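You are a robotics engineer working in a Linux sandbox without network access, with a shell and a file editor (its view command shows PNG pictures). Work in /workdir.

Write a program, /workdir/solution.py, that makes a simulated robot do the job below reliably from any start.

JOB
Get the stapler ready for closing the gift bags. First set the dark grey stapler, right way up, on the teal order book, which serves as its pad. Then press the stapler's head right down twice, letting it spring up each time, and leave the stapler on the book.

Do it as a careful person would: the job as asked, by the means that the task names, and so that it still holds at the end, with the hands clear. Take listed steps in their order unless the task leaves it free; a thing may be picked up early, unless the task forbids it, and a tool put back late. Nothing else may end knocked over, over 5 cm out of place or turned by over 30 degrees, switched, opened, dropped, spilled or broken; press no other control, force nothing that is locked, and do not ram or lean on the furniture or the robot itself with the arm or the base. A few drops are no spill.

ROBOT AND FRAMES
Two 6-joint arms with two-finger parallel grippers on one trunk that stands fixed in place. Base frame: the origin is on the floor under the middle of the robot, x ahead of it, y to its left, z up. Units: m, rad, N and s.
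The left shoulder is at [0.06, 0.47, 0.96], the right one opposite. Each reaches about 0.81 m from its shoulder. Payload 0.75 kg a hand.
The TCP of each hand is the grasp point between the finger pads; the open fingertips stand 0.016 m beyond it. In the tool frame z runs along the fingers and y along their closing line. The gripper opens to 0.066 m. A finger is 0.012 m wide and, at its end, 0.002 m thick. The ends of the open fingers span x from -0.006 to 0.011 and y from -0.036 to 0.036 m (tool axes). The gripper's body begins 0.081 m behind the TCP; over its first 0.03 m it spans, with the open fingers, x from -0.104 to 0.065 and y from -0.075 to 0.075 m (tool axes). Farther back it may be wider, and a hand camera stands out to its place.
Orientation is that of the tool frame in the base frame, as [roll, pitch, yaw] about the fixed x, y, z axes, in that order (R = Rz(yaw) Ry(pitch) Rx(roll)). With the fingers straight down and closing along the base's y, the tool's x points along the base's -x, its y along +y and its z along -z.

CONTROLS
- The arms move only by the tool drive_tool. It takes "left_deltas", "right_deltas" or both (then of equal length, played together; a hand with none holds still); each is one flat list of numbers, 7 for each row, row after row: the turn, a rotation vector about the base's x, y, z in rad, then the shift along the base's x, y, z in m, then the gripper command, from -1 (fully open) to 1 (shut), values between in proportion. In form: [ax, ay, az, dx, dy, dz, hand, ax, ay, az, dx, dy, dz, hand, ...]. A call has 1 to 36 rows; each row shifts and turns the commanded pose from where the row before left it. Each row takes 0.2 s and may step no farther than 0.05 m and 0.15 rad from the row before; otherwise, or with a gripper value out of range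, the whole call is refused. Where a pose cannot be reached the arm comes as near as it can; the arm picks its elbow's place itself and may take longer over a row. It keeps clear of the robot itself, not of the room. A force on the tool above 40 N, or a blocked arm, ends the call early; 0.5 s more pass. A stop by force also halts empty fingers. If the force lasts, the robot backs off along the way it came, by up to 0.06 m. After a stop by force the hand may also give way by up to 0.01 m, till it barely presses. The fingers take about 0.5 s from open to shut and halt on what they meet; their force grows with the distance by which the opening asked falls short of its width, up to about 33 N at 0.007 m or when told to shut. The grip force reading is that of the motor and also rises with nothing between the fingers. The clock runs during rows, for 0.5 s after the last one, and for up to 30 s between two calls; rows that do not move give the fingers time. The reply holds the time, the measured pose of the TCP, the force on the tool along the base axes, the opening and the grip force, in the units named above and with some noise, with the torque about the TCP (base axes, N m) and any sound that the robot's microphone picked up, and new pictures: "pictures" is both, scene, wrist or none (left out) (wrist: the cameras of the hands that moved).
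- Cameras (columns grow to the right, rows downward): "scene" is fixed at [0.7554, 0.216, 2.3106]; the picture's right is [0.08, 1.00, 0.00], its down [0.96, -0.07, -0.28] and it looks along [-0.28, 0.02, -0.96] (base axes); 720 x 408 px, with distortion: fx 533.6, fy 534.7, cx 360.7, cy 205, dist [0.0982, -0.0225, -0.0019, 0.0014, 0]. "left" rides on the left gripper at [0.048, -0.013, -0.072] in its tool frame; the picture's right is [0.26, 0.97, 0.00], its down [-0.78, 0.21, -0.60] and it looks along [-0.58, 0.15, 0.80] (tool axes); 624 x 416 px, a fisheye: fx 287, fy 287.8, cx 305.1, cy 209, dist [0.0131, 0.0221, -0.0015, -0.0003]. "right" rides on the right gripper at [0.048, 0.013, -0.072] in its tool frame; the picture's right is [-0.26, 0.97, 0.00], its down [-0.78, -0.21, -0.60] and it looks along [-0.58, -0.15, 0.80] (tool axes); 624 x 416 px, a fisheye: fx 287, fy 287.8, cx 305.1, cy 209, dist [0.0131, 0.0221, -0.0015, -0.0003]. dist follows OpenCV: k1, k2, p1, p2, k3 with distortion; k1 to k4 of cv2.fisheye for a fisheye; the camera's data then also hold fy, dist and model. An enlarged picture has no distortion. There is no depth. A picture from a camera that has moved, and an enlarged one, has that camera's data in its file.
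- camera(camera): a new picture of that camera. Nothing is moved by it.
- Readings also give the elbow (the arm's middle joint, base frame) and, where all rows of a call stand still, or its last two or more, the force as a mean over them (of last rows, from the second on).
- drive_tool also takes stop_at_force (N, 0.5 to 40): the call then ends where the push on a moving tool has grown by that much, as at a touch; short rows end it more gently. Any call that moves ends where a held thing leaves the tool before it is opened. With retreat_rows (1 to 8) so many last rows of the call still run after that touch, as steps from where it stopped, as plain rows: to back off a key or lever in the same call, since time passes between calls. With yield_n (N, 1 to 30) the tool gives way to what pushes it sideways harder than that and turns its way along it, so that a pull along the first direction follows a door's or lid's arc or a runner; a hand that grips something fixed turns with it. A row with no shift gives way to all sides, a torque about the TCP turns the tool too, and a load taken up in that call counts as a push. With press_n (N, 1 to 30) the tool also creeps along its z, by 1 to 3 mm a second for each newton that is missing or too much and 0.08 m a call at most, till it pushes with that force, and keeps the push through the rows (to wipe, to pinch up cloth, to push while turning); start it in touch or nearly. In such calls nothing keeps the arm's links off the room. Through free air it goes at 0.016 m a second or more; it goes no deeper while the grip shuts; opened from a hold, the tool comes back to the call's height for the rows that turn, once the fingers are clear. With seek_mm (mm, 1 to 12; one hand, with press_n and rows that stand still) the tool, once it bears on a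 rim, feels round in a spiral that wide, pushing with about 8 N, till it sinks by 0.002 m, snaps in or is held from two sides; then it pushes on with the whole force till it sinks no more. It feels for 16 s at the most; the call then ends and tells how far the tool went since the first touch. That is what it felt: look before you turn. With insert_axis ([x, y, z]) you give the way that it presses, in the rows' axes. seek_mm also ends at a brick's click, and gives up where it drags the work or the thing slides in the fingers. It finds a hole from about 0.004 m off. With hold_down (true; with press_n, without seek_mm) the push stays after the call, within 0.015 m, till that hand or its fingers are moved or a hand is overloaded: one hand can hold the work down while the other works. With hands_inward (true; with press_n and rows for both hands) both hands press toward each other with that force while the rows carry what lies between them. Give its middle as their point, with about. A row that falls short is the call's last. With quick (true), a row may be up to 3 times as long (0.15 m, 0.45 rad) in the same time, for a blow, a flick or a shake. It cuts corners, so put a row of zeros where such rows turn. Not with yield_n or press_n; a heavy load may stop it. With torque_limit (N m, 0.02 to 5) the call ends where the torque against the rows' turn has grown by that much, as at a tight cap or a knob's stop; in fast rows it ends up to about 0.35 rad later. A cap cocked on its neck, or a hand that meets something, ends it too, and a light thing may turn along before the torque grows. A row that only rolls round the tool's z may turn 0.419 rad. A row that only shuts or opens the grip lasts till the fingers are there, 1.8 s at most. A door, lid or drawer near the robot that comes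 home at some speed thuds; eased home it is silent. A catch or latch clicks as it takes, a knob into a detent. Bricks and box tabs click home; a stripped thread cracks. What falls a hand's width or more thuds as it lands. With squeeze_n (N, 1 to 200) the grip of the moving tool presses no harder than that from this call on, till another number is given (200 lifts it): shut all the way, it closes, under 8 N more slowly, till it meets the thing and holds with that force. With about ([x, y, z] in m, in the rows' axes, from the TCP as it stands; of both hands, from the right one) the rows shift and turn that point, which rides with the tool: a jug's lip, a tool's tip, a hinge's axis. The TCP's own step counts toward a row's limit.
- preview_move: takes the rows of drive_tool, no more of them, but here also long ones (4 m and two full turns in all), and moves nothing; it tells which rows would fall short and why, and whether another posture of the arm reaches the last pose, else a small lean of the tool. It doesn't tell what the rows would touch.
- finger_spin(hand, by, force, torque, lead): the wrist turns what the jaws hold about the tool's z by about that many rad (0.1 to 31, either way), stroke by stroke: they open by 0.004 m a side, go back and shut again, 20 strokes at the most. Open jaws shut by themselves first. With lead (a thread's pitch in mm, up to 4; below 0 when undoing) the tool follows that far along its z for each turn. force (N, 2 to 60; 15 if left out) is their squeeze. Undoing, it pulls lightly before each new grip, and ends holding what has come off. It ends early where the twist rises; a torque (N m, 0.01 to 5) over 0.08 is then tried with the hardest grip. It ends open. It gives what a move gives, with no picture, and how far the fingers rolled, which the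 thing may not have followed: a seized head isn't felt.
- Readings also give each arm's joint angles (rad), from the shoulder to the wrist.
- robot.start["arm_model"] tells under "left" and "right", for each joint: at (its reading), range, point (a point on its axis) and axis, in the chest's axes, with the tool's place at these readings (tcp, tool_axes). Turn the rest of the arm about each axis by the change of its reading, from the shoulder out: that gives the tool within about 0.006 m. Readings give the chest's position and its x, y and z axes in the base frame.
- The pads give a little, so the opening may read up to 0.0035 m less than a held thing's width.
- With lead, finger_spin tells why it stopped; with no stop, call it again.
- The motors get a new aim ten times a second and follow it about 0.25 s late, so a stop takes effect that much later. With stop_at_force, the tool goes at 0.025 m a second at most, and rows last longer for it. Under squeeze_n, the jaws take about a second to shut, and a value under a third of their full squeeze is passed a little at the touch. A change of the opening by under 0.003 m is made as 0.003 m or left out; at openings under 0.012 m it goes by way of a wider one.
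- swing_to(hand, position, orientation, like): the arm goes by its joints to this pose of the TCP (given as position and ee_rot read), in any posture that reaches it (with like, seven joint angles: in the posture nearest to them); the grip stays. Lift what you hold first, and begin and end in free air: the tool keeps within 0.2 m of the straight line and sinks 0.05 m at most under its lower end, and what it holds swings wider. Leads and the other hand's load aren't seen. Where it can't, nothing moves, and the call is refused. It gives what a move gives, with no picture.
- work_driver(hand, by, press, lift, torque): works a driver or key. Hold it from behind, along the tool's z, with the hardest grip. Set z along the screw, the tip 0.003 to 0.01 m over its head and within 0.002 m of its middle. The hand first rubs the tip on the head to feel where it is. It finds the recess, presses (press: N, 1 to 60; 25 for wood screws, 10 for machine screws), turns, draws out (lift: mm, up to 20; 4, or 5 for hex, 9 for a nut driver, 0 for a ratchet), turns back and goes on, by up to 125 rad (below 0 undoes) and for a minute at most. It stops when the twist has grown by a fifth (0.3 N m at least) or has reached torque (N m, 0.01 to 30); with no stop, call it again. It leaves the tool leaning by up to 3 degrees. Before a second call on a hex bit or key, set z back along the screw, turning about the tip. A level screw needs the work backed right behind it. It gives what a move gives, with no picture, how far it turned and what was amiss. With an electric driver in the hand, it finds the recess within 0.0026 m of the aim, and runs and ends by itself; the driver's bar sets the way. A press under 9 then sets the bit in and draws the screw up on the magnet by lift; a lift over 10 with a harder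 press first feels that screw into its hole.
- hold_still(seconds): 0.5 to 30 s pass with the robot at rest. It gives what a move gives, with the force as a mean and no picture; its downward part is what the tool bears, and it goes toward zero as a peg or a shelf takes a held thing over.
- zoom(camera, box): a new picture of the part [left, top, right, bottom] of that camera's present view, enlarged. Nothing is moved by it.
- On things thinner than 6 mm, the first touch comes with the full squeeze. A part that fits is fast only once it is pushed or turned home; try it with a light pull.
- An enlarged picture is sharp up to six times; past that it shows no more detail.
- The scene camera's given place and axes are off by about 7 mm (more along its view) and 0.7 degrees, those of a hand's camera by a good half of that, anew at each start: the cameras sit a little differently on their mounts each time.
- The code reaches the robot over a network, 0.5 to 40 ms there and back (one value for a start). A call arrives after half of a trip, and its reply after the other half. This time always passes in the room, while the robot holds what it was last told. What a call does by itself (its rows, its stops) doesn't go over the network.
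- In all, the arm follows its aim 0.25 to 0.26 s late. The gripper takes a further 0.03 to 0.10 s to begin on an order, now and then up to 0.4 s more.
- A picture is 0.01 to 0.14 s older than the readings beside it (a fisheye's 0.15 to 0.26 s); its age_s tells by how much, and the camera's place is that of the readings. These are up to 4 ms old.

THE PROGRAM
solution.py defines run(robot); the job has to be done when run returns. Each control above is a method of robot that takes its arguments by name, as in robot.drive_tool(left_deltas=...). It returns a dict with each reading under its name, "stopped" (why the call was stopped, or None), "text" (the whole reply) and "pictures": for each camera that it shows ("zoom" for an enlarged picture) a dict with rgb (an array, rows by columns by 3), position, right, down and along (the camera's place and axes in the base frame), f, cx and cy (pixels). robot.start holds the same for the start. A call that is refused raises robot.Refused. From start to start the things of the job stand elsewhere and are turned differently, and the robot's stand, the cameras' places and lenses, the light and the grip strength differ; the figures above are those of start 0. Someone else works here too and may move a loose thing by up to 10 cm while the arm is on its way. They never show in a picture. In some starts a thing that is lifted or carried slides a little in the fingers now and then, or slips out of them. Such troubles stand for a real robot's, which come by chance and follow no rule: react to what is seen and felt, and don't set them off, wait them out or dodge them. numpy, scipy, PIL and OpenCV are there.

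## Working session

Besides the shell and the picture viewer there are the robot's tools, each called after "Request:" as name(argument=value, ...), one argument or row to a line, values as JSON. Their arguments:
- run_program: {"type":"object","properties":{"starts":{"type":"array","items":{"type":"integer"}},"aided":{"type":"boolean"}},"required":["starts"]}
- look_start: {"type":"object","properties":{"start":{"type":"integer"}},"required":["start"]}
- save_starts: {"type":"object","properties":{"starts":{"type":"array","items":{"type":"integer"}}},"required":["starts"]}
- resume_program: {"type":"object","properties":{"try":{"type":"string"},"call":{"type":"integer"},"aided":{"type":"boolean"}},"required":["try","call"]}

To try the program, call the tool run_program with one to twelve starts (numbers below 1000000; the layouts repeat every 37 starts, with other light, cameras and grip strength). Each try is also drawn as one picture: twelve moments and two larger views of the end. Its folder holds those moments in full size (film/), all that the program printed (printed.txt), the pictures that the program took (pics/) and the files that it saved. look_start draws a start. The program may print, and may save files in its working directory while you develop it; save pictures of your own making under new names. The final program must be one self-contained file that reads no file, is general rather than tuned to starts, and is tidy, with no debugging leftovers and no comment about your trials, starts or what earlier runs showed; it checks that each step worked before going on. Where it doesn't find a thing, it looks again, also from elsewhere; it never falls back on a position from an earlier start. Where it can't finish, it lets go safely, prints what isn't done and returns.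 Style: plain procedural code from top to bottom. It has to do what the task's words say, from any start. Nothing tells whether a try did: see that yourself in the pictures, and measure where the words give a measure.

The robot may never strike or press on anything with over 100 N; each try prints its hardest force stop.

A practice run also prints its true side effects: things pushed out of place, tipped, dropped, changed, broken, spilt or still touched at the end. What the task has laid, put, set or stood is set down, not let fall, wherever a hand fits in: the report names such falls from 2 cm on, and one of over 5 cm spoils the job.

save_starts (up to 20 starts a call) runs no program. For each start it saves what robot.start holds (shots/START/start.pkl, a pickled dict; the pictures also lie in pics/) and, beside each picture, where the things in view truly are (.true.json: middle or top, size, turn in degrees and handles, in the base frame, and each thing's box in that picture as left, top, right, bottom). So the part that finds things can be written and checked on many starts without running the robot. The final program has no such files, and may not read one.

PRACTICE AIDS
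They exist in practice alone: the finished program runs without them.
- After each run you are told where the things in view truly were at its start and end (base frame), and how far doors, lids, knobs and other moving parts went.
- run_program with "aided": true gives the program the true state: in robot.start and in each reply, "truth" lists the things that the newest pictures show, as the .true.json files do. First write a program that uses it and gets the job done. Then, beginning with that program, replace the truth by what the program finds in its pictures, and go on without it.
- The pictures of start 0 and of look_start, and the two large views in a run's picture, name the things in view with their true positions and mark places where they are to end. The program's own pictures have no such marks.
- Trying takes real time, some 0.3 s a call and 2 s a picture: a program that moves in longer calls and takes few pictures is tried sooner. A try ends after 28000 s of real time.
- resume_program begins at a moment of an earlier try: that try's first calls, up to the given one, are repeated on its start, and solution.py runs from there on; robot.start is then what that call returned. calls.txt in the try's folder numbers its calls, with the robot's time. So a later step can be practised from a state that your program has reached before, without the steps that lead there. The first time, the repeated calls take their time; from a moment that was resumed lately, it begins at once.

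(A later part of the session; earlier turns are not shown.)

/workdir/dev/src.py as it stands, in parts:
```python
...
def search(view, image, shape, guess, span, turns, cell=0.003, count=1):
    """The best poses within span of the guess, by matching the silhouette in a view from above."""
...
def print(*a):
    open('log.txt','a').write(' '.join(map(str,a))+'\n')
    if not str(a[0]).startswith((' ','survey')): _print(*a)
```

Request:
run_program(
  starts=[43,52,66,58,42,54,68,69],
  aided=true,
)

```text
start 43: the program ran to its end; ended at 198 s after 192 calls; force stops 0; side effects: none; picture: runs/012_start43/film.png
truly, at the start (base frame, m): dark grey stapler middle [0.539, 0.069, 0.937], turned 141.0 degrees; teal order book middle [0.49, -0.135, 0.924], turned 3.0 degrees; stapler head middle [0.542, 0.072, 0.952], turned to -0.0 degrees (shut 0.0, open 8.0); pack of cards middle [0.64, -0.15, 0.929], turned -98.0 degrees; toy car middle [0.63, -0.27, 0.951], turned -70.0 degrees
truly, at the end (base frame, m): dark grey stapler middle [0.486, -0.134, 0.946], turned -177.0 degrees; teal order book middle [0.49, -0.135, 0.924], turned 3.0 degrees; stapler head middle [0.486, -0.13, 0.961], turned to -0.0 degrees (shut 0.0, open 8.0); wrapping paper sheet middle [0.606, 0.563, 0.92], its own corners [[0.404, 0.849, 0.92], [0.333, 0.344, 0.923], [0.808, 0.277, 0.92], [0.879, 0.782, 0.92]], 100% lying open; wrapping paper sheet middle [0.625, 0.462, 0.921], its own corners [[0.375, 0.764, 0.92], [0.396, 0.144, 0.92], [0.875, 0.16, 0.92], [0.855, 0.78, 0.921]], 100% lying open; folded wrapping sheet middle [0.623, 0.61, 0.923], its own corners [[0.382, 0.638, 0.922], [0.38, 0.693, 0.921], [0.86, 0.707, 0.922], [0.862, 0.651, 0.922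]], 47% lying open; wrapping paper sheet middle [0.635, 0.494, 0.921], its own corners [[0.383, 0.795, 0.92], [0.407, 0.176, 0.925], [0.886, 0.194, 0.92], [0.863, 0.813, 0.921]], 100% lying open; wrapping paper sheet middle [0.659, 0.558, 0.92], its own corners [[0.472, 0.896, 0.923], [0.372, 0.299, 0.92], [0.846, 0.22, 0.92], [0.946, 0.817, 0.92]], 100% lying open
truly, parts that move: stapler head turns from 0 (shut) to 8 (open) degrees: -0 at the start, -0 to 8 on the way, -0 at the end; top counter unit drawer slides from 0 (shut) to 455 (open) mm: 0 at the start, 0 to 0 on the way, 0 at the end
The stapler could not be taken where it had been seen; looking again.
The stapler could not be taken where it had been seen; looking again.
The stapler could not be taken where it had been seen; looking again.
The stapler could not be taken where it had been seen; looking again.
Done: the stapler stands on the book and its head was pressed twice.

start 52: the program ran to its end; ended at 171 s after 178 calls; force stops 0; side effects: none; picture: runs/012_start52/film.png
truly, at the start (base frame, m): dark grey stapler middle [0.53, 0.104, 0.937], turned 144.0 degrees; teal order book middle [0.434, -0.086, 0.924], turned -68.0 degrees; stapler head middle [0.532, 0.107, 0.952], turned to -0.0 degrees (shut 0.0, open 8.0); toy car middle [0.63, -0.17, 0.951], turned -70.0 degrees; pack of cards middle [0.64, -0.05, 0.929], turned -98.0 degrees
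truly, at the end (base frame, m): dark grey stapler middle [0.434, -0.088, 0.946], turned 111.0 degrees; teal order book middle [0.434, -0.086, 0.924], turned -68.0 degrees; stapler head middle [0.438, -0.086, 0.961], turned to -0.0 degrees (shut 0.0, open 8.0); wrapping paper sheet middle [0.625, 0.562, 0.921], its own corners [[0.375, 0.864, 0.92], [0.396, 0.244, 0.92], [0.875, 0.26, 0.92], [0.855, 0.88, 0.921]], 100% lying open; wrapping paper sheet middle [0.606, 0.663, 0.92], its own corners [[0.404, 0.949, 0.92], [0.333, 0.444, 0.923], [0.808, 0.377, 0.92], [0.88, 0.882, 0.92]], 100% lying open; wrapping paper sheet middle [0.635, 0.594, 0.921], its own corners [[0.383, 0.895, 0.92], [0.407, 0.276, 0.925], [0.887, 0.294, 0.92], [0.863, 0.913, 0.921]], 100% lying open
truly, parts that move: stapler head turns from 0 (shut) to 8 (open) degrees: -0 at the start, -0 to 8 on the way, -0 at the end; top counter unit drawer slides from 0 (shut) to 455 (open) mm: 0 at the start, 0 to 0 on the way, 0 at the end
Done: the stapler stands on the book and its head was pressed twice.

start 66: the program ran to its end; ended at 166 s after 170 calls; force stops 1, the hardest at 40 N; side effects: none; picture: runs/012_start66/film.png
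truly, at the start (base frame, m): dark grey stapler middle [0.555, 0.165, 0.937], turned 150.0 degrees; teal order book middle [0.439, -0.096, 0.924], turned -127.0 degrees; stapler head middle [0.557, 0.168, 0.952], turned to -0.0 degrees (shut 0.0, open 8.0); toy car middle [0.63, -0.17, 0.951], turned -70.0 degrees; pack of cards middle [0.64, -0.05, 0.929], turned -98.0 degrees
truly, at the end (base frame, m): dark grey stapler middle [0.444, -0.099, 0.946], turned 52.0 degrees; teal order book middle [0.439, -0.096, 0.924], turned -127.0 degrees; stapler head middle [0.447, -0.101, 0.961], turned to -0.0 degrees (shut 0.0, open 8.0); wrapping paper sheet middle [0.625, 0.562, 0.921], its own corners [[0.375, 0.864, 0.92], [0.396, 0.244, 0.92], [0.875, 0.26, 0.92], [0.855, 0.88, 0.921]], 100% lying open; wrapping paper sheet middle [0.606, 0.663, 0.92], its own corners [[0.404, 0.949, 0.92], [0.333, 0.444, 0.923], [0.808, 0.377, 0.92], [0.879, 0.882, 0.92]], 100% lying open; wrapping paper sheet middle [0.635, 0.594, 0.921], its own corners [[0.383, 0.895, 0.92], [0.407, 0.276, 0.925], [0.886, 0.294, 0.92], [0.863, 0.913, 0.921]], 100% lying open
truly, parts that move: stapler head turns from 0 (shut) to 8 (open) degrees: -0 at the start, -0 to 8 on the way, -0 at the end; top counter unit drawer slides from 0 (shut) to 455 (open) mm: 0 at the start, 0 to 0 on the way, 0 at the end
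Done: the stapler stands on the book and its head was pressed twice.

start 58: the program ran to its end; ended at 158 s after 166 calls; force stops 1, the hardest at 44 N; side effects: none; picture: runs/012_start58/film.png
truly, at the start (base frame, m): dark grey stapler middle [0.566, 0.024, 0.937], turned -155.0 degrees; teal order book middle [0.419, -0.192, 0.924], turned -21.0 degrees; stapler head middle [0.564, 0.027, 0.952], turned to -0.0 degrees (shut 0.0, open 8.0); toy car middle [0.63, -0.27, 0.951], turned -70.0 degrees; pack of cards middle [0.64, -0.15, 0.929], turned -98.0 degrees
truly, at the end (base frame, m): dark grey stapler middle [0.423, -0.192, 0.946], turned 159.0 degrees; teal order book middle [0.419, -0.192, 0.924], turned -21.0 degrees; stapler head middle [0.424, -0.188, 0.961], turned to -0.0 degrees (shut 0.0, open 8.0); wrapping paper sheet middle [0.606, 0.563, 0.92], its own corners [[0.404, 0.849, 0.92], [0.333, 0.344, 0.923], [0.808, 0.277, 0.92], [0.879, 0.782, 0.92]], 100% lying open; wrapping paper sheet middle [0.625, 0.462, 0.921], its own corners [[0.375, 0.764, 0.92], [0.396, 0.144, 0.92], [0.875, 0.16, 0.92], [0.855, 0.78, 0.921]], 100% lying open; folded wrapping sheet middle [0.623, 0.61, 0.923], its own corners [[0.382, 0.638, 0.922], [0.38, 0.693, 0.921], [0.86, 0.707, 0.922], [0.862, 0.651, 0.922]], 47% lying open; wrapping paper sheet middle [0.635, 0.494, 0.921], its own corners [[0.383, 0.795, 0.92], [0.407, 0.176, 0.925], [0.886, 0.194, 0.92], [0.863, 0.813, 0.921]], 100% lying open; wrapping paper sheet middle [0.659, 0.558, 0.92], its own corners [[0.472, 0.896, 0.923], [0.372, 0.299, 0.92], [0.846, 0.22, 0.92], [0.946, 0.817, 0.92]], 100% lying open
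truly, parts that move: stapler head turns from 0 (shut) to 8 (open) degrees: -0 at the start, -0 to 8 on the way, -0 at the end
Done: the stapler stands on the book and its head was pressed twice.

start 42: the program ran to its end; ended at 177 s after 182 calls; force stops 3, the hardest at 42 N; side effects: none; picture: runs/012_start42/film.png
truly, at the start (base frame, m): dark grey stapler middle [0.626, 0.231, 0.937], turned 94.0 degrees; teal order book middle [0.486, -0.057, 0.924], turned 164.0 degrees; stapler head middle [0.63, 0.231, 0.952], turned to -0.0 degrees (shut 0.0, open 8.0); toy car middle [0.63, -0.12, 0.951], turned -70.0 degrees; wrapping paper sheet middle [0.606, 0.713, 0.92], its own corners [[0.404, 0.999, 0.92], [0.333, 0.494, 0.923], [0.808, 0.427, 0.92], [0.879, 0.932, 0.92]], 100% lying open; pack of cards middle [0.64, 0.0, 0.929], turned -98.0 degrees; folded wrapping sheet middle [0.623, 0.76, 0.923], its own corners [[0.382, 0.788, 0.922], [0.38, 0.843, 0.921], [0.86, 0.857, 0.922], [0.862, 0.801, 0.922]], 47% lying open; wrapping paper sheet middle [0.635, 0.644, 0.921], its own corners [[0.383, 0.945, 0.92], [0.407, 0.326, 0.925], [0.886, 0.344, 0.92], [0.863, 0.963, 0.921]], 100% lying open; wrapping paper sheet middle [0.625, 0.612, 0.921], its own corners [[0.375, 0.914, 0.92], [0.396, 0.294, 0.92], [0.875, 0.31, 0.92], [0.855, 0.93, 0.921]], 100% lying open; wrapping paper sheet middle [0.659, 0.708, 0.92], its own corners [[0.472, 1.046, 0.923], [0.372, 0.449, 0.92], [0.846, 0.37, 0.92], [0.945, 0.967, 0.92]], 100% lying open
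truly, at the end (base frame, m): dark grey stapler middle [0.492, -0.048, 0.946], turned -16.0 degrees; teal order book middle [0.486, -0.057, 0.924], turned 164.0 degrees; stapler head middle [0.491, -0.052, 0.961], turned to -0.0 degrees (shut 0.0, open 8.0); wrapping paper sheet middle [0.625, 0.612, 0.921], its own corners [[0.375, 0.914, 0.92], [0.396, 0.294, 0.92], [0.875, 0.31, 0.92], [0.855, 0.93, 0.921]], 100% lying open; wrapping paper sheet middle [0.635, 0.644, 0.921], its own corners [[0.383, 0.945, 0.92], [0.407, 0.326, 0.925], [0.886, 0.344, 0.92], [0.863, 0.963, 0.921]], 100% lying open; wrapping paper sheet middle [0.606, 0.713, 0.92], its own corners [[0.404, 0.999, 0.92], [0.333, 0.494, 0.923], [0.808, 0.427, 0.92], [0.879, 0.932, 0.92]], 100% lying open
truly, parts that move: stapler head turns from 0 (shut) to 8 (open) degrees: -0 at the start, -0 to 8 on the way, -0 at the end; top counter unit drawer slides from 0 (shut) to 455 (open) mm: 0 at the start, 0 to 0 on the way, 0 at the end
The stapler could not be taken where it had been seen; looking again.
Done: the stapler stands on the book and its head was pressed twice.

start 54: the program ran to its end; ended at 111 s after 113 calls; force stops 0; side effects: none; picture: runs/012_start54/film.png
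truly, at the start (base frame, m): dark grey stapler middle [0.581, 0.15, 0.937], turned -176.0 degrees; teal order book middle [0.441, -0.022, 0.924], turned -149.0 degrees; stapler head middle [0.581, 0.154, 0.952], turned to -0.0 degrees (shut 0.0, open 8.0); toy car middle [0.63, -0.12, 0.951], turned -70.0 degrees; pack of cards middle [0.64, 0.0, 0.929], turned -98.0 degrees
truly, at the end (base frame, m): dark grey stapler middle [0.441, -0.023, 0.946], turned -150.0 degrees; teal order book middle [0.441, -0.022, 0.924], turned -149.0 degrees; stapler head middle [0.439, -0.02, 0.961], turned to -0.0 degrees (shut 0.0, open 8.0); wrapping paper sheet middle [0.625, 0.612, 0.921], its own corners [[0.375, 0.914, 0.92], [0.396, 0.294, 0.92], [0.875, 0.31, 0.92], [0.855, 0.93, 0.921]], 100% lying open; wrapping paper sheet middle [0.635, 0.644, 0.921], its own corners [[0.383, 0.945, 0.92], [0.407, 0.326, 0.925], [0.886, 0.344, 0.92], [0.863, 0.963, 0.921]], 100% lying open; wrapping paper sheet middle [0.606, 0.713, 0.92], its own corners [[0.404, 0.999, 0.92], [0.333, 0.494, 0.923], [0.808, 0.427, 0.92], [0.879, 0.932, 0.92]], 100% lying open
truly, parts that move: stapler head turns from 0 (shut) to 8 (open) degrees: -0 at the start, -0 to 8 on the way, -0 at the end; top counter unit drawer slides from 0 (shut) to 455 (open) mm: 0 at the start, 0 to 0 on the way, 0 at the end
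Done: the stapler stands on the book and its head was pressed twice.

start 68: the program ran to its end; ended at 144 s after 155 calls; force stops 0; side effects: none; picture: runs/012_start68/film.png
truly, at the start (base frame, m): dark grey stapler middle [0.431, 0.116, 0.937], turned -40.0 degrees; teal order book middle [0.519, -0.082, 0.924], turned -29.0 degrees; stapler head middle [0.429, 0.113, 0.952], turned to -0.0 degrees (shut 0.0, open 8.0); toy car middle [0.68, -0.12, 0.951], turned -70.0 degrees
truly, at the end (base frame, m): dark grey stapler middle [0.525, -0.081, 0.946], turned -28.0 degrees; teal order book middle [0.519, -0.082, 0.924], turned -29.0 degrees; stapler head middle [0.523, -0.084, 0.961], turned to -0.0 degrees (shut 0.0, open 8.0)
truly, parts that move: stapler head turns from 0 (shut) to 8 (open) degrees: -0 at the start, -0 to 8 on the way, -0 at the end; top counter unit drawer slides from 0 (shut) to 455 (open) mm: 0 at the start, 0 to 0 on the way, 0 at the end
Done: the stapler stands on the book and its head was pressed twice.

start 69: the program ran to its end; ended at 159 s after 165 calls; force stops 1, the hardest at 40 N; side effects: none; picture: runs/012_start69/film.png
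truly, at the start (base frame, m): dark grey stapler middle [0.535, -0.041, 0.937], turned 36.0 degrees; teal order book middle [0.39, -0.271, 0.924], turned 61.0 degrees; stapler head middle [0.537, -0.044, 0.952], turned to -0.0 degrees (shut 0.0, open 8.0); wrapping paper sheet middle [0.556, 0.513, 0.92], its own corners [[0.354, 0.799, 0.92], [0.283, 0.294, 0.923], [0.758, 0.227, 0.92], [0.829, 0.732, 0.92]], 100% lying open; wrapping paper sheet middle [0.575, 0.412, 0.921], its own corners [[0.325, 0.714, 0.92], [0.346, 0.094, 0.92], [0.825, 0.11, 0.92], [0.805, 0.73, 0.921]], 100% lying open; wrapping paper sheet middle [0.585, 0.444, 0.921], its own corners [[0.333, 0.745, 0.92], [0.357, 0.126, 0.925], [0.836, 0.144, 0.92], [0.813, 0.763, 0.921]], 100% lying open; folded wrapping sheet middle [0.573, 0.56, 0.923], its own corners [[0.332, 0.588, 0.922], [0.33, 0.643, 0.921], [0.81, 0.657, 0.922], [0.812, 0.601, 0.922]], 47% lying open; wrapping paper sheet middle [0.609, 0.508, 0.92], its own corners [[0.422, 0.846, 0.923], [0.322, 0.249, 0.92], [0.796, 0.17, 0.92], [0.896, 0.767, 0.92]], 100% lying open; pack of cards middle [0.59, -0.2, 0.929], turned -98.0 degrees; toy car middle [0.58, -0.32, 0.951], turned -70.0 degrees
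truly, at the end (base frame, m): dark grey stapler middle [0.391, -0.267, 0.946], turned 59.0 degrees; teal order book middle [0.39, -0.271, 0.924], turned 61.0 degrees; stapler head middle [0.395, -0.269, 0.961], turned to -0.0 degrees (shut 0.0, open 8.0); wrapping paper sheet middle [0.556, 0.513, 0.92], its own corners [[0.354, 0.799, 0.92], [0.283, 0.294, 0.923], [0.758, 0.227, 0.92], [0.829, 0.732, 0.92]], 100% lying open; folded wrapping sheet middle [0.573, 0.56, 0.923], its own corners [[0.332, 0.588, 0.922], [0.33, 0.643, 0.921], [0.81, 0.657, 0.922], [0.812, 0.601, 0.922]], 47% lying open; wrapping paper sheet middle [0.575, 0.412, 0.921], its own corners [[0.325, 0.714, 0.92], [0.346, 0.094, 0.92], [0.825, 0.11, 0.92], [0.805, 0.73, 0.921]], 100% lying open; wrapping paper sheet middle [0.585, 0.444, 0.921], its own corners [[0.333, 0.745, 0.92], [0.357, 0.126, 0.925], [0.836, 0.144, 0.92], [0.813, 0.763, 0.921]], 100% lying open; toy car middle [0.58, -0.32, 0.951], turned -70.0 degrees; wrapping paper sheet middle [0.609, 0.508, 0.92], its own corners [[0.422, 0.846, 0.923], [0.322, 0.249, 0.92], [0.796, 0.17, 0.92], [0.896, 0.767, 0.92]], 100% lying open
truly, parts that move: stapler head turns from 0 (shut) to 8 (open) degrees: -0 at the start, -0 to 8 on the way, -0 at the end
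Done: the stapler stands on the book and its head was pressed twice.
```

```bash
cd /workdir; cat > dev/sm.py <<'E'
import sys,re,numpy as np
# compact summary of runs; only the notable fits
for r in sys.argv[1:]:
    print('==',r.split('/')[-1]); ang=None; out=[]
    for l in open(r+'/log.txt'):
        l=l.rstrip()
        m=re.match(r'\s+(v\d+) (.{10}) (.*) sh (\S+) n (\d+)(?: o (\S+))?(.*)',l)
        if m:
            sh=float(m.group(4)); tag=m.group(2).strip(); d=[abs(float(x)) for x in m.group(3).split()]
            tilt=re.search(r'\], \S+, (\d+), (\S+)\)',m.group(7))
            odd=sh<0.78 or (tag=='again' and max(d[:3])>6) or (tag=='held' and (max(d[3:])>4 or (tilt and int(tilt.group(1))>4))) or (tag.startswith('book') and int(tag.split()[1])<6) or (tag=='first' and sh-float(m.group(6))<0.03)
            if odd: out.append('%s %s %s sh%.2f n%s %s %s'%(m.group(1),tag,','.join('%.0f'%float(x) for x in m.group(3).split()),sh,m.group(5),m.group(6) or '',tilt.groups() if tilt else ''))
        elif l.startswith('    push'):
            t=re.search(r'\] \(\[(.*?)\], (\S+), (\S+), .*?\) (\S+)',l)
            if t: ang=max(ang or 0,float(t.group(4)))
        elif l.startswith('  pressed'): out.append('P'+l[9:].replace('sunk ','').replace('went True ','')+' ang %s'%ang); ang=None
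        elif l.startswith('survey'): out.append('M'+l.split()[2])
        elif l.startswith('  grasp err'): out.append('G'+re.sub(r'\s+',' ',l[11:]).split('] ',1)[1])
        elif l.startswith('  placed'): out.append('pl'+str(re.findall(r'\], \S+, (\d+), (\S+)\)',l))+l.split()[-1])
        elif l.startswith('  !!'): out.append('!!'+l[4:11]+(' F' if 'passed its' in l else l[11:150]))
        elif l.startswith('  slipped'): out.append(l[:120])
        elif not l.startswith((' ','Done')): out.append(l[:32])
    print('  ',' | '.join(out))
E
python3 dev/sm.py runs/012_*
```

```text
== 012_start42
   M-261.6 | G[ 4. 28. -0.] 0.559 | pl[('0', '0.92')]0.0282 | M-140.9 | v015 again 0,0,0,-0,-0,2 sh0.10 n17   | The stapler could not be taken w | M-121.1 | G[102. 36. 0.] 0.584 | !! 88.4 [ F | pl[('0', '0.929')]0.0282 | M19.6 | !! 137.7  F | P 13.4 give 0.25 touch 15.8 ang 8.0 | !! 162.3  F | P 15.0 give 0.40 touch 13.9 ang 8.0 | M11.5
== 012_start43
   M-174.9 | v007 again 1,-0,-1,0,0,0 sh0.51 n84   | The stapler could not be taken w | M-174.9 | v014 again 0,-0,-0,0,0,0 sh0.51 n91   | The stapler could not be taken w | M-174.9 | v021 again 1,0,-1,0,0,0 sh0.42 n75   | The stapler could not be taken w | M-174.9 | v028 again 0,0,-1,0,0,0 sh0.49 n87   | The stapler could not be taken w | M-174.9 | v035 again 1,0,-1,0,0,0 sh0.63 n107   | G[51. 47. 0.] 0.546 | v036 held 1,-0,-1,1,-0,-0 sh0.50 n89  ('0', '0.947') | v037 held 1,2,1,3,-1,2 sh0.47 n79  ('2', '0.951') | pl[('1', '0.929')]0.0353 | M17.9 | P 14.5 give 0.09 touch 10.1 ang 8.0 | P 15.5 give 0.04 touch 10.7 ang 8.0 | M18.8
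== 012_start52
   M-143.9 | G[-127. 10. 20.] 0.583 | v009 held -1,0,-1,4,1,-0 sh0.90 n79  ('2', '0.951') | pl[('7', '0.92')]0.0306 | M-154.1 | G[62. 28. -0.] 0.542 | pl[('0', '0.929')]0.0284 | M19.5 | v025 again 2,1,-6,-2,-0,-0 sh1.00 n195   | P 15.7 give 0.00 touch 13.4 ang 8.0 | P 14.5 give 0.04 touch 16.5 ang 8.0 | M19.6
== 012_start54
   M-206.7 | G[-87. 35. 0.] 0.583 | pl[('1', '0.929')]0.0285 | M17.9 | P 17.4 give 0.01 touch 11.8 ang 8.0 | P 12.6 give 0.04 touch 20.2 ang 8.0 | M19.2
== 012_start58
   M-227.5 | G[-66. 41. 1.] 0.570 | v008 held -1,-1,-1,2,-1,-0 sh0.54 n84  ('0', '0.949') | v009 held -1,-1,-1,1,-1,-0 sh0.53 n83  ('1', '0.955') | pl[('0', '0.92')]0.0281 | M-115.7 | G[90. -1. 0.] 0.539 | pl[('1', '0.929')]0.0283 | M15.4 | !! 118.2  F | P 14.4 give 0.28 touch 19.7 ang 8.0 | P 15.8 give 0.00 touch 16.8 ang 8.0 | M18.8
== 012_start66
   M-303.7 | G[-120. 17. 10.] 0.585 | pl[('4', '0.92')]0.0264 | M-103.4 | G[75. 28. 0.] 0.541 | pl[('0', '0.929')]0.0283 | M16.5 | P 16.3 give 0.02 touch 12.7 ang 8.0 | !! 150.1  F | P 11.6 give 0.35 touch 15.0 ang 8.0 | M14.5
== 012_start68
   M-155.5 | v007 again 6,-1,1,0,-0,-0 sh0.67 n133   | G[-130. 20. -0.] 0.545 | v008 held 9,2,8,2,-6,2 sh0.53 n66  ('0', '0.95') | pl[('2', '0.92')]0.0282 | M-147.5 | G[90. 28. 0.] 0.543 | pl[('0', '0.929')]0.0282 | M18.9 | P 14.7 give 0.07 touch 17.9 ang 8.0 | P 16.6 give 0.02 touch 14.1 ang 8.0 | M16.1
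== 012_start69
   M-269.1 | v007 again 1,-0,0,0,0,-0 sh0.74 n112   | G[-53. 41. -0.] 0.580 | v008 held 0,0,-1,0,-1,0 sh0.65 n67  ('1', '0.945') | v009 held -1,0,-0,0,-1,0 sh0.76 n78  ('0', '0.949') | pl[('0', '0.92')]0.0281 | M-134.2 | G[-60. -1. 1.] 0.516 | !! 92.7 [ F | pl[('2', '0.929')]0.0255 | M19.0 | P 16.2 give 0.04 touch 15.0 ang 8.0 | P 12.7 give 0.02 touch 20.0 ang 8.0 | M19.1
```

```bash
cd /workdir && wc -l dev/src.py && sed -n 1,330p dev/src.py
```

```text
907 dev/src.py
"""Set the stapler on the order book, press its head right down twice, and leave it there.

The scene camera says roughly where things are. The hand camera, by fitting the outlines of
known shapes, says where the hand truly is relative to them. A hand pose is the vector
(x, y, z, heading, lean, roll); the pose of a thing is a 4x4 matrix.
"""
import itertools

import cv2
import numpy as np
from scipy.optimize import least_squares
from scipy.spatial import ConvexHull
from scipy.spatial.transform import Rotation
import pickle  #DBG
DBG_NO_SCENE = False  #DBG

HANDS = ("left", "right")
OPEN, SHUT = -1.0, 1.0
COUNTER = 0.92                        # height of the counter top
BOOK_HALF = np.array([0.095, 0.051])  # half length and half width of the book
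BOOK_THICK = 0.009
FOOT = np.array([(x, y, 0.0) for x in (-0.075, 0.075) for y in (-0.019, 0.019)])
THUMB_SPOT = np.array([0.056, 0.0, 0.054])  # in the stapler's frame: x towards its nose, z up
FINGERTIP = np.array([0.004, 0.0, 0.016])  # end of the shut fingers, in the tool frame
WRIST = 0.2                           # from the wrist's centre to the TCP
EASY_STRETCH, FULL_STRETCH = 0.578, 0.6  # from the shoulder to the wrist's centre
PRESS_STRETCH = 0.55                  # a bent elbow feels force better
CARRY_HEIGHT = 0.032                  # of the stapler's foot over the counter
FIRM = 37.0                           # a push just short of the force at which the arm stops
FINGERS_DOWN = np.diag([-1.0, 1.0, -1.0])
LOOKOUTS = (("right", 0.4, -0.06), ("left", 0.4, 0.12), ("right", 0.4, -0.24), ("left", 0.45, 0.28))


# ---------------------------------------------------------------- geometry

def wrap(angle):
    return (angle + np.pi) % (2 * np.pi) - np.pi


def unit(v):
    return v / np.linalg.norm(v, axis=-1, keepdims=True)


def frame(position=(0, 0, 0), rotation=np.eye(3)):
    pose = np.eye(4)
    pose[:3, :3], pose[:3, 3] = rotation, position
    return pose


def turned(rotvec, about=np.zeros(3)):
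    rotation = Rotation.from_rotvec(rotvec).as_matrix()
    return frame(about - rotation @ about, rotation)


def level(x, y, z, heading):
    return frame((x, y, z)) @ turned((0, 0, heading))


def apply(pose, points):
    return points @ pose[:3, :3].T + pose[:3, 3]


def heading_of(pose):
    return np.arctan2(pose[1, 0], pose[0, 0])


def tool_frame(q):
    return frame(q[:3], Rotation.from_euler("ZXY", [q[3], q[5], -q[4]]).as_matrix() @ FINGERS_DOWN)


def tool_vector(pose, near_heading):
    heading, roll, lean = Rotation.from_matrix(pose[:3, :3] @ FINGERS_DOWN).as_euler("ZXY")
    return np.array([*pose[:3, 3], near_heading + wrap(heading - near_heading), -lean, roll])


# ---------------------------------------------------------------- shapes

def solid(points):
    """A convex body: its corners, its face planes, and for each edge its faces and ends."""
    points = np.array(points, float)
    hull = ConvexHull(points)
    edges = np.array([(f, g, *np.intersect1d(hull.simplices[f], hull.simplices[g]))
                      for f in range(len(hull.simplices)) for g in hull.neighbors[f] if g > f])
    return {"points": points, "planes": hull.equations, "faces": edges[:, :2], "ends": edges[:, 2:]}


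def box(xs, ys, zs):
    return list(itertools.product(xs, ys, zs))


def stapler_shape():
    """The dark parts give the outline; the shiny parts may have any colour."""
    head = [(x, side * (half - inset), z)
            for x, low, top, half in ((-0.070, 0.0196, 0.0307, 0.0142), (-0.035, 0.0238, 0.0384, 0.0142),
                                      (0.056, 0.0346, 0.0541, 0.0142), (0.068, 0.0360, 0.0513, 0.0142),
                                      (0.0723, 0.0365, 0.0474, 0.0119))
            for inset, z in ((0, low), (0, top - 0.005), (0.0015, top - 0.0015), (0.005, top))
            for side in (-1, 1)]
    magazine = [(x, y, z + 0.14 * x) for x, y, z in box((-0.06, 0.067), (-0.012, 0.012), (0.0184, 0.0284))]
    base = box((-0.075, 0.075), (-0.017, 0.017), (0, 0.003)) + box((-0.073, 0.073), (-0.019, 0.019), (0, 0.003))
    return {"dark": [solid(base), solid(head)],
            "shiny": [solid(box((-0.073, -0.042), (-0.0185, -0.0145), (0.004, 0.035))),
                      solid(box((-0.073, -0.042), (0.0145, 0.0185), (0.004, 0.035))),
                      solid(box((0.048, 0.070), (-0.011, 0.011), (0.003, 0.007))),
                      solid(magazine)],
            "middle": 0.025}


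def book_shape():
    x, y = BOOK_HALF
    return {"dark": [solid(box((-x, x), (-y, y), (-0.001, 0)))], "shiny": [], "middle": 0.0}


def finger_shape(width):
    """In the tool frame: the wedges at the fingers' ends, and the bulkier roots behind them."""
    end = [(-0.001, 0, 0.016), (0.0088, 0, 0.016), (-0.001, 0.0022, 0.016), (0.0088, 0.0022, 0.016)]
    waist = [(-0.0152, 0.004, -0.024), (0.0167, 0.004, -0.024), (-0.0152, 0.02, -0.024), (0.0167, 0.02, -0.024)]
    root = waist + box((-0.032, 0.026), (0.008, 0.045), (-0.07,))
    knuckle = box((0.0, 0.026), (0.004, 0.045), (-0.028, -0.06))
    pair = [[solid([(x, side * (width / 2 + y), z) for x, y, z in part]) for side in (-1, 1)]
            for part in (end + waist, root, knuckle)]
    return {"dark": pair[0], "shiny": pair[1] + pair[2]}


def covers(bodies, eye, points, grow=0.0):
    """Whether the line of sight from the eye through each point meets one of the bodies."""
    met = np.zeros(points.shape[:-1], bool)
    for body in bodies:
        gap = body["planes"][:, :3] @ eye + body["planes"][:, 3] - grow
        rate = (points - eye) @ body["planes"][:, :3].T + 1e-12
        met |= np.where(rate < 0, -gap / rate, 0).max(-1) < np.where(rate > 0, -gap / rate, np.inf).min(-1)
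    return met


def outline(body, eye):
    """Points on a body's outline, and edge directions such that sight x direction points outward."""
    front = body["planes"][:, :3] @ eye + body["planes"][:, 3] > 0
    ends = body["ends"][front[body["faces"][:, 0]] != front[body["faces"][:, 1]]]
    first, along = body["points"][ends[:, 0]], np.diff(body["points"][ends], axis=1)[:, 0]
    counts = np.maximum(1, np.round(np.linalg.norm(along, axis=1) / 0.0015)).astype(int)
    along = np.repeat(along, counts, axis=0)
    share = np.concatenate([(np.arange(n) + 0.5) / n for n in counts])
    points = np.repeat(first, counts, axis=0) + along * share[:, None]
    outward = np.sum(np.cross(points - eye, along) * (points - body["points"].mean(0)), axis=1)
    return points, along * np.sign(outward)[:, None]


# ---------------------------------------------------------------- pictures

def camera_frame(picture):
    axes = np.column_stack([picture["right"], picture["down"], picture["along"]])
    return frame(picture["position"], Rotation.from_matrix(axes).as_matrix())


def project(picture, points):
    """Pixels of points that are given in the camera's frame."""
    x, y, z = np.moveaxis(points, -1, 0)
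    k = picture.get("dist")
    if picture.get("model") == "fisheye":
        r = np.hypot(x, y) + 1e-12
        a = np.minimum(np.arctan2(r, z), 1.6)
        scale = a * (1 + k[0] * a ** 2 + k[1] * a ** 4 + k[2] * a ** 6 + k[3] * a ** 8) / r
        u, v = x * scale, y * scale
    else:
        u, v = x / np.maximum(z, 1e-3), y / np.maximum(z, 1e-3)
        if k is not None:
            r = np.minimum(u * u + v * v, 1.0)
            scale = 1 + k[0] * r + k[1] * r ** 2 + k[4] * r ** 3
            u, v = (u * scale + 2 * k[2] * u * v + k[3] * (r + 2 * u * u),
                    v * scale + 2 * k[3] * u * v + k[2] * (r + 2 * v * v))
    return np.stack([picture["cx"] + picture["f"] * u,
                     picture["cy"] + picture.get("fy", picture["f"]) * v], axis=-1)


def sample(view, image, points):
    """The image's values at a 2D array of camera-frame points; NaN where nothing is seen."""
    pixels = project(view["picture"], points).astype(np.float32)
    return cv2.remap(view[image], pixels[..., 0], pixels[..., 1], cv2.INTER_LINEAR,
                     borderMode=cv2.BORDER_CONSTANT, borderValue=np.nan)


def make_view(picture):
    """Images, balanced on the white counter, in which "grey" or "teal" things are low."""
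    rgb = cv2.GaussianBlur(picture["rgb"].astype(np.float32), (0, 0), 0.7)
    least = rgb.min(axis=2)
    low, high = np.percentile(least, [85, 96])
    rgb /= np.maximum(np.median(rgb[(least >= low) & (least <= high)], axis=0), 1.0)
    red, green, blue = np.moveaxis(rgb, 2, 0)
    light = rgb.mean(axis=2)
    teal = (np.minimum(green, 1.2 * blue) - red - 2 * np.maximum(blue - 1.2 * green, 0)) / (light + 0.1)
    view = {"picture": picture, "camera": camera_frame(picture),
            "grey": np.minimum(light + 2 * np.maximum(np.abs(green - red) / (light + 0.1) - 0.06, 0), 0.9),
            "teal": 0.9 - 2.4 * np.clip(teal, 0, 0.25),
            "bare": np.where(np.abs(green - red) + np.abs(green - blue) < 0.16, light, 0).astype(np.float32)}
    if picture.get("model") == "fisheye":
        rows, columns = np.indices(light.shape)
        rim = np.hypot(columns - light.shape[1] / 2, rows - light.shape[0] / 2) > 0.5 * light.shape[1]
        view["grey"][rim] = view["teal"][rim] = np.nan
    return view


def hide(view, shape, pose, images, margin):
    """Blank out what a shape at this pose covers."""
    to_camera = np.linalg.inv(view["camera"]) @ pose
    eye = np.linalg.inv(to_camera)[:3, 3]
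    mask = np.zeros(view["grey"].shape, np.uint8)
    for body in shape["dark"] + shape["shiny"]:
        pixels = project(view["picture"], apply(to_camera, outline(body, eye)[0]))
        cv2.fillConvexPoly(mask, cv2.convexHull(pixels.round().astype(np.int32)), 1)
    mask = cv2.dilate(mask, cv2.getStructuringElement(cv2.MORPH_ELLIPSE, (2 * margin + 1,) * 2))
    for image in images:
        view[image] = np.where(mask > 0, np.nan, view[image]).astype(np.float32)


def floor_grid(centre, half, cell):
    steps = np.arange(-round(half / cell), round(half / cell) + 1) * cell
    x, y = np.meshgrid(steps, steps, indexing="ij")
    return np.stack([x, y, np.zeros_like(x)], axis=-1) + centre


def search(view, image, shape, guess, span, turns, cell=0.003, count=1):
    """The best poses within span of the guess, by matching the silhouette in a view from above."""
    centre = apply(guess, np.array([0, 0, shape["middle"]]))
    half = round(0.13 / cell) * cell
    ground = floor_grid(centre, half + round(span / cell) * cell, cell)
    seen = sample(view, image, apply(np.linalg.inv(view["camera"]), ground))
    likeness = np.nan_to_num(np.clip((0.62 - seen) / 0.25, -1, 1))
    patch = floor_grid(centre, half, cell)
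    poses, scores = [], []
    for turn in turns:
        pose = guess @ turned((0, 0, turn))
        eye, points = (apply(np.linalg.inv(pose), p) for p in (view["camera"][:3, 3], patch))
        inside, shiny = covers(shape["dark"], eye, points), covers(shape["shiny"], eye, points)
        near = cv2.dilate((inside | shiny).astype(np.uint8), np.ones((3, 3)), iterations=round(0.012 / cell))
        ring = (near > 0) & ~inside & ~shiny
        template = inside / max(inside.sum(), 1) - ring / max(ring.sum(), 1)
        poses.append(pose)
        scores.append(cv2.matchTemplate(likeness, template.astype(np.float32), cv2.TM_CCORR))
    scores, found, gap = np.array(scores), [], round(0.05 / cell)
    for _ in range(count):
        k, i, j = np.unravel_index(scores.argmax(), scores.shape)
        shift = (np.array([i, j]) - scores.shape[1] // 2) * cell
        found.append(frame((*shift, 0)) @ poses[k])
        scores[:, max(0, i - gap):i + gap, max(0, j - gap):j + gap] = -np.inf
    return found


def find_edges(view, image, shape, pose, reach):
    """For each visible outline point, the nearby line of sight where the image steps up outward."""
    to_camera = np.linalg.inv(view["camera"]) @ pose
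    eye = np.linalg.inv(to_camera)[:3, 3]
    parts = []
    for body in shape["dark"]:
        points, along = outline(body, eye)
        others = [other for other in shape["dark"] + shape["shiny"] if other is not body]
        free = ~covers(others, eye, points, 0.0007) & (np.linalg.norm(points - eye, axis=1) > 0.05)
        parts.append((points[free], along[free]))
    points, along = (np.concatenate(column) for column in zip(*parts))
    sight = unit(apply(to_camera, points))
    outward = unit(np.cross(sight, along @ to_camera[:3, :3].T)) / view["picture"]["f"]
    offsets = np.arange(-reach - 2, reach + 2.1, 0.5)
    profile = sample(view, image, sight[:, None] + outward[:, None] * offsets[:, None])
    step, offsets = np.nan_to_num(profile[:, 6:] - profile[:, :-6]), offsets[3:-3]
    best = np.argmax((step * np.exp(-0.5 * (offsets / reach) ** 2))[:, 1:-1], axis=1) + 1
    before, peak, after = (step[np.arange(len(best)), best + d] for d in (-1, 0, 1))
    offset = offsets[best] + 0.25 * np.clip((before - after) / np.minimum(before - 2 * peak + after, -1e-6), -2, 2)
    middle = profile.shape[1] // 2
    seen = np.isfinite(profile[:, middle - 5:middle + 6]).all(axis=1)
    return {"points": points[seen], "along": along[seen], "offset": offset[seen],
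            "sharp": peak[seen] > 0.08, "rays": unit(sight + outward * offset[:, None])[seen]}


def misses(view, pose, points, along, rays):
    """By how many pixels the lines of sight pass the edges of a shape at this pose."""
    to_camera = np.linalg.inv(view["camera"]) @ pose
    normals = unit(np.cross(apply(to_camera, points), along @ to_camera[:3, :3].T))
    return np.sum(normals * rays, axis=1) * view["picture"]["f"]


def fit(view, image, shape, guess, pivot, spread, reaches=(18, 12, 8, 5, 3)):
    """Shift and turn a shape about the pivot, within about spread, till its outline fits.

    Returns the pose, the share of the visible outline that is confirmed, and its number of points.
    """
    def posed(x):
        change = x * spread
        return frame(change[:3]) @ turned(change[3:], pivot) @ guess

    def errors(x, edges, noise):
        return np.concatenate([misses(view, posed(x), *edges) / noise, x])

    def loss(squares):
        robust = np.array([np.log1p(squares), 1 / (1 + squares), -1 / (1 + squares) ** 2])
        robust[:, -6:] = [squares[-6:], np.ones(6), np.zeros(6)]
        return robust

    x = np.zeros(6)
    for reach in reaches:
        found = find_edges(view, image, shape, posed(x), reach)
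        edges = [found[key][found["sharp"]] for key in ("points", "along", "rays")]
        x = least_squares(errors, x, args=(edges, 0.5 + reach / 2.5), loss=loss, max_nfev=15).x
    found = find_edges(view, image, shape, posed(x), 4)
    confirmed = found["sharp"] & (np.abs(found["offset"]) < 2)
    return posed(x), confirmed.sum() / max(len(confirmed), 1), confirmed.sum()


# ---------------------------------------------------------------- moving the arms

def reading(rig, hand):
    reply = rig["reply"]
    rotation = Rotation.from_euler("xyz", reply[hand + "_ee_rot"]).as_matrix()
    return tool_vector(frame(reply[hand + "_position"], rotation), rig["command"][hand][3])


def force(rig, hand):
    return np.array(rig["reply"][hand + "_contact_force"])


def where(rig, hand):
    """The hand's true pose, as far as the pictures have told it."""
    return reading(rig, hand) + rig["bias"][hand]


def finger_axis(q):
    heading, lean, roll = q[..., 3], q[..., 4], q[..., 5]
    ahead, aside = np.sin(lean), np.cos(lean) * np.sin(roll)
    return np.stack([ahead * np.cos(heading) - aside * np.sin(heading),
                     ahead * np.sin(heading) + aside * np.cos(heading),
                     -np.cos(lean) * np.cos(roll)], axis=-1)
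```

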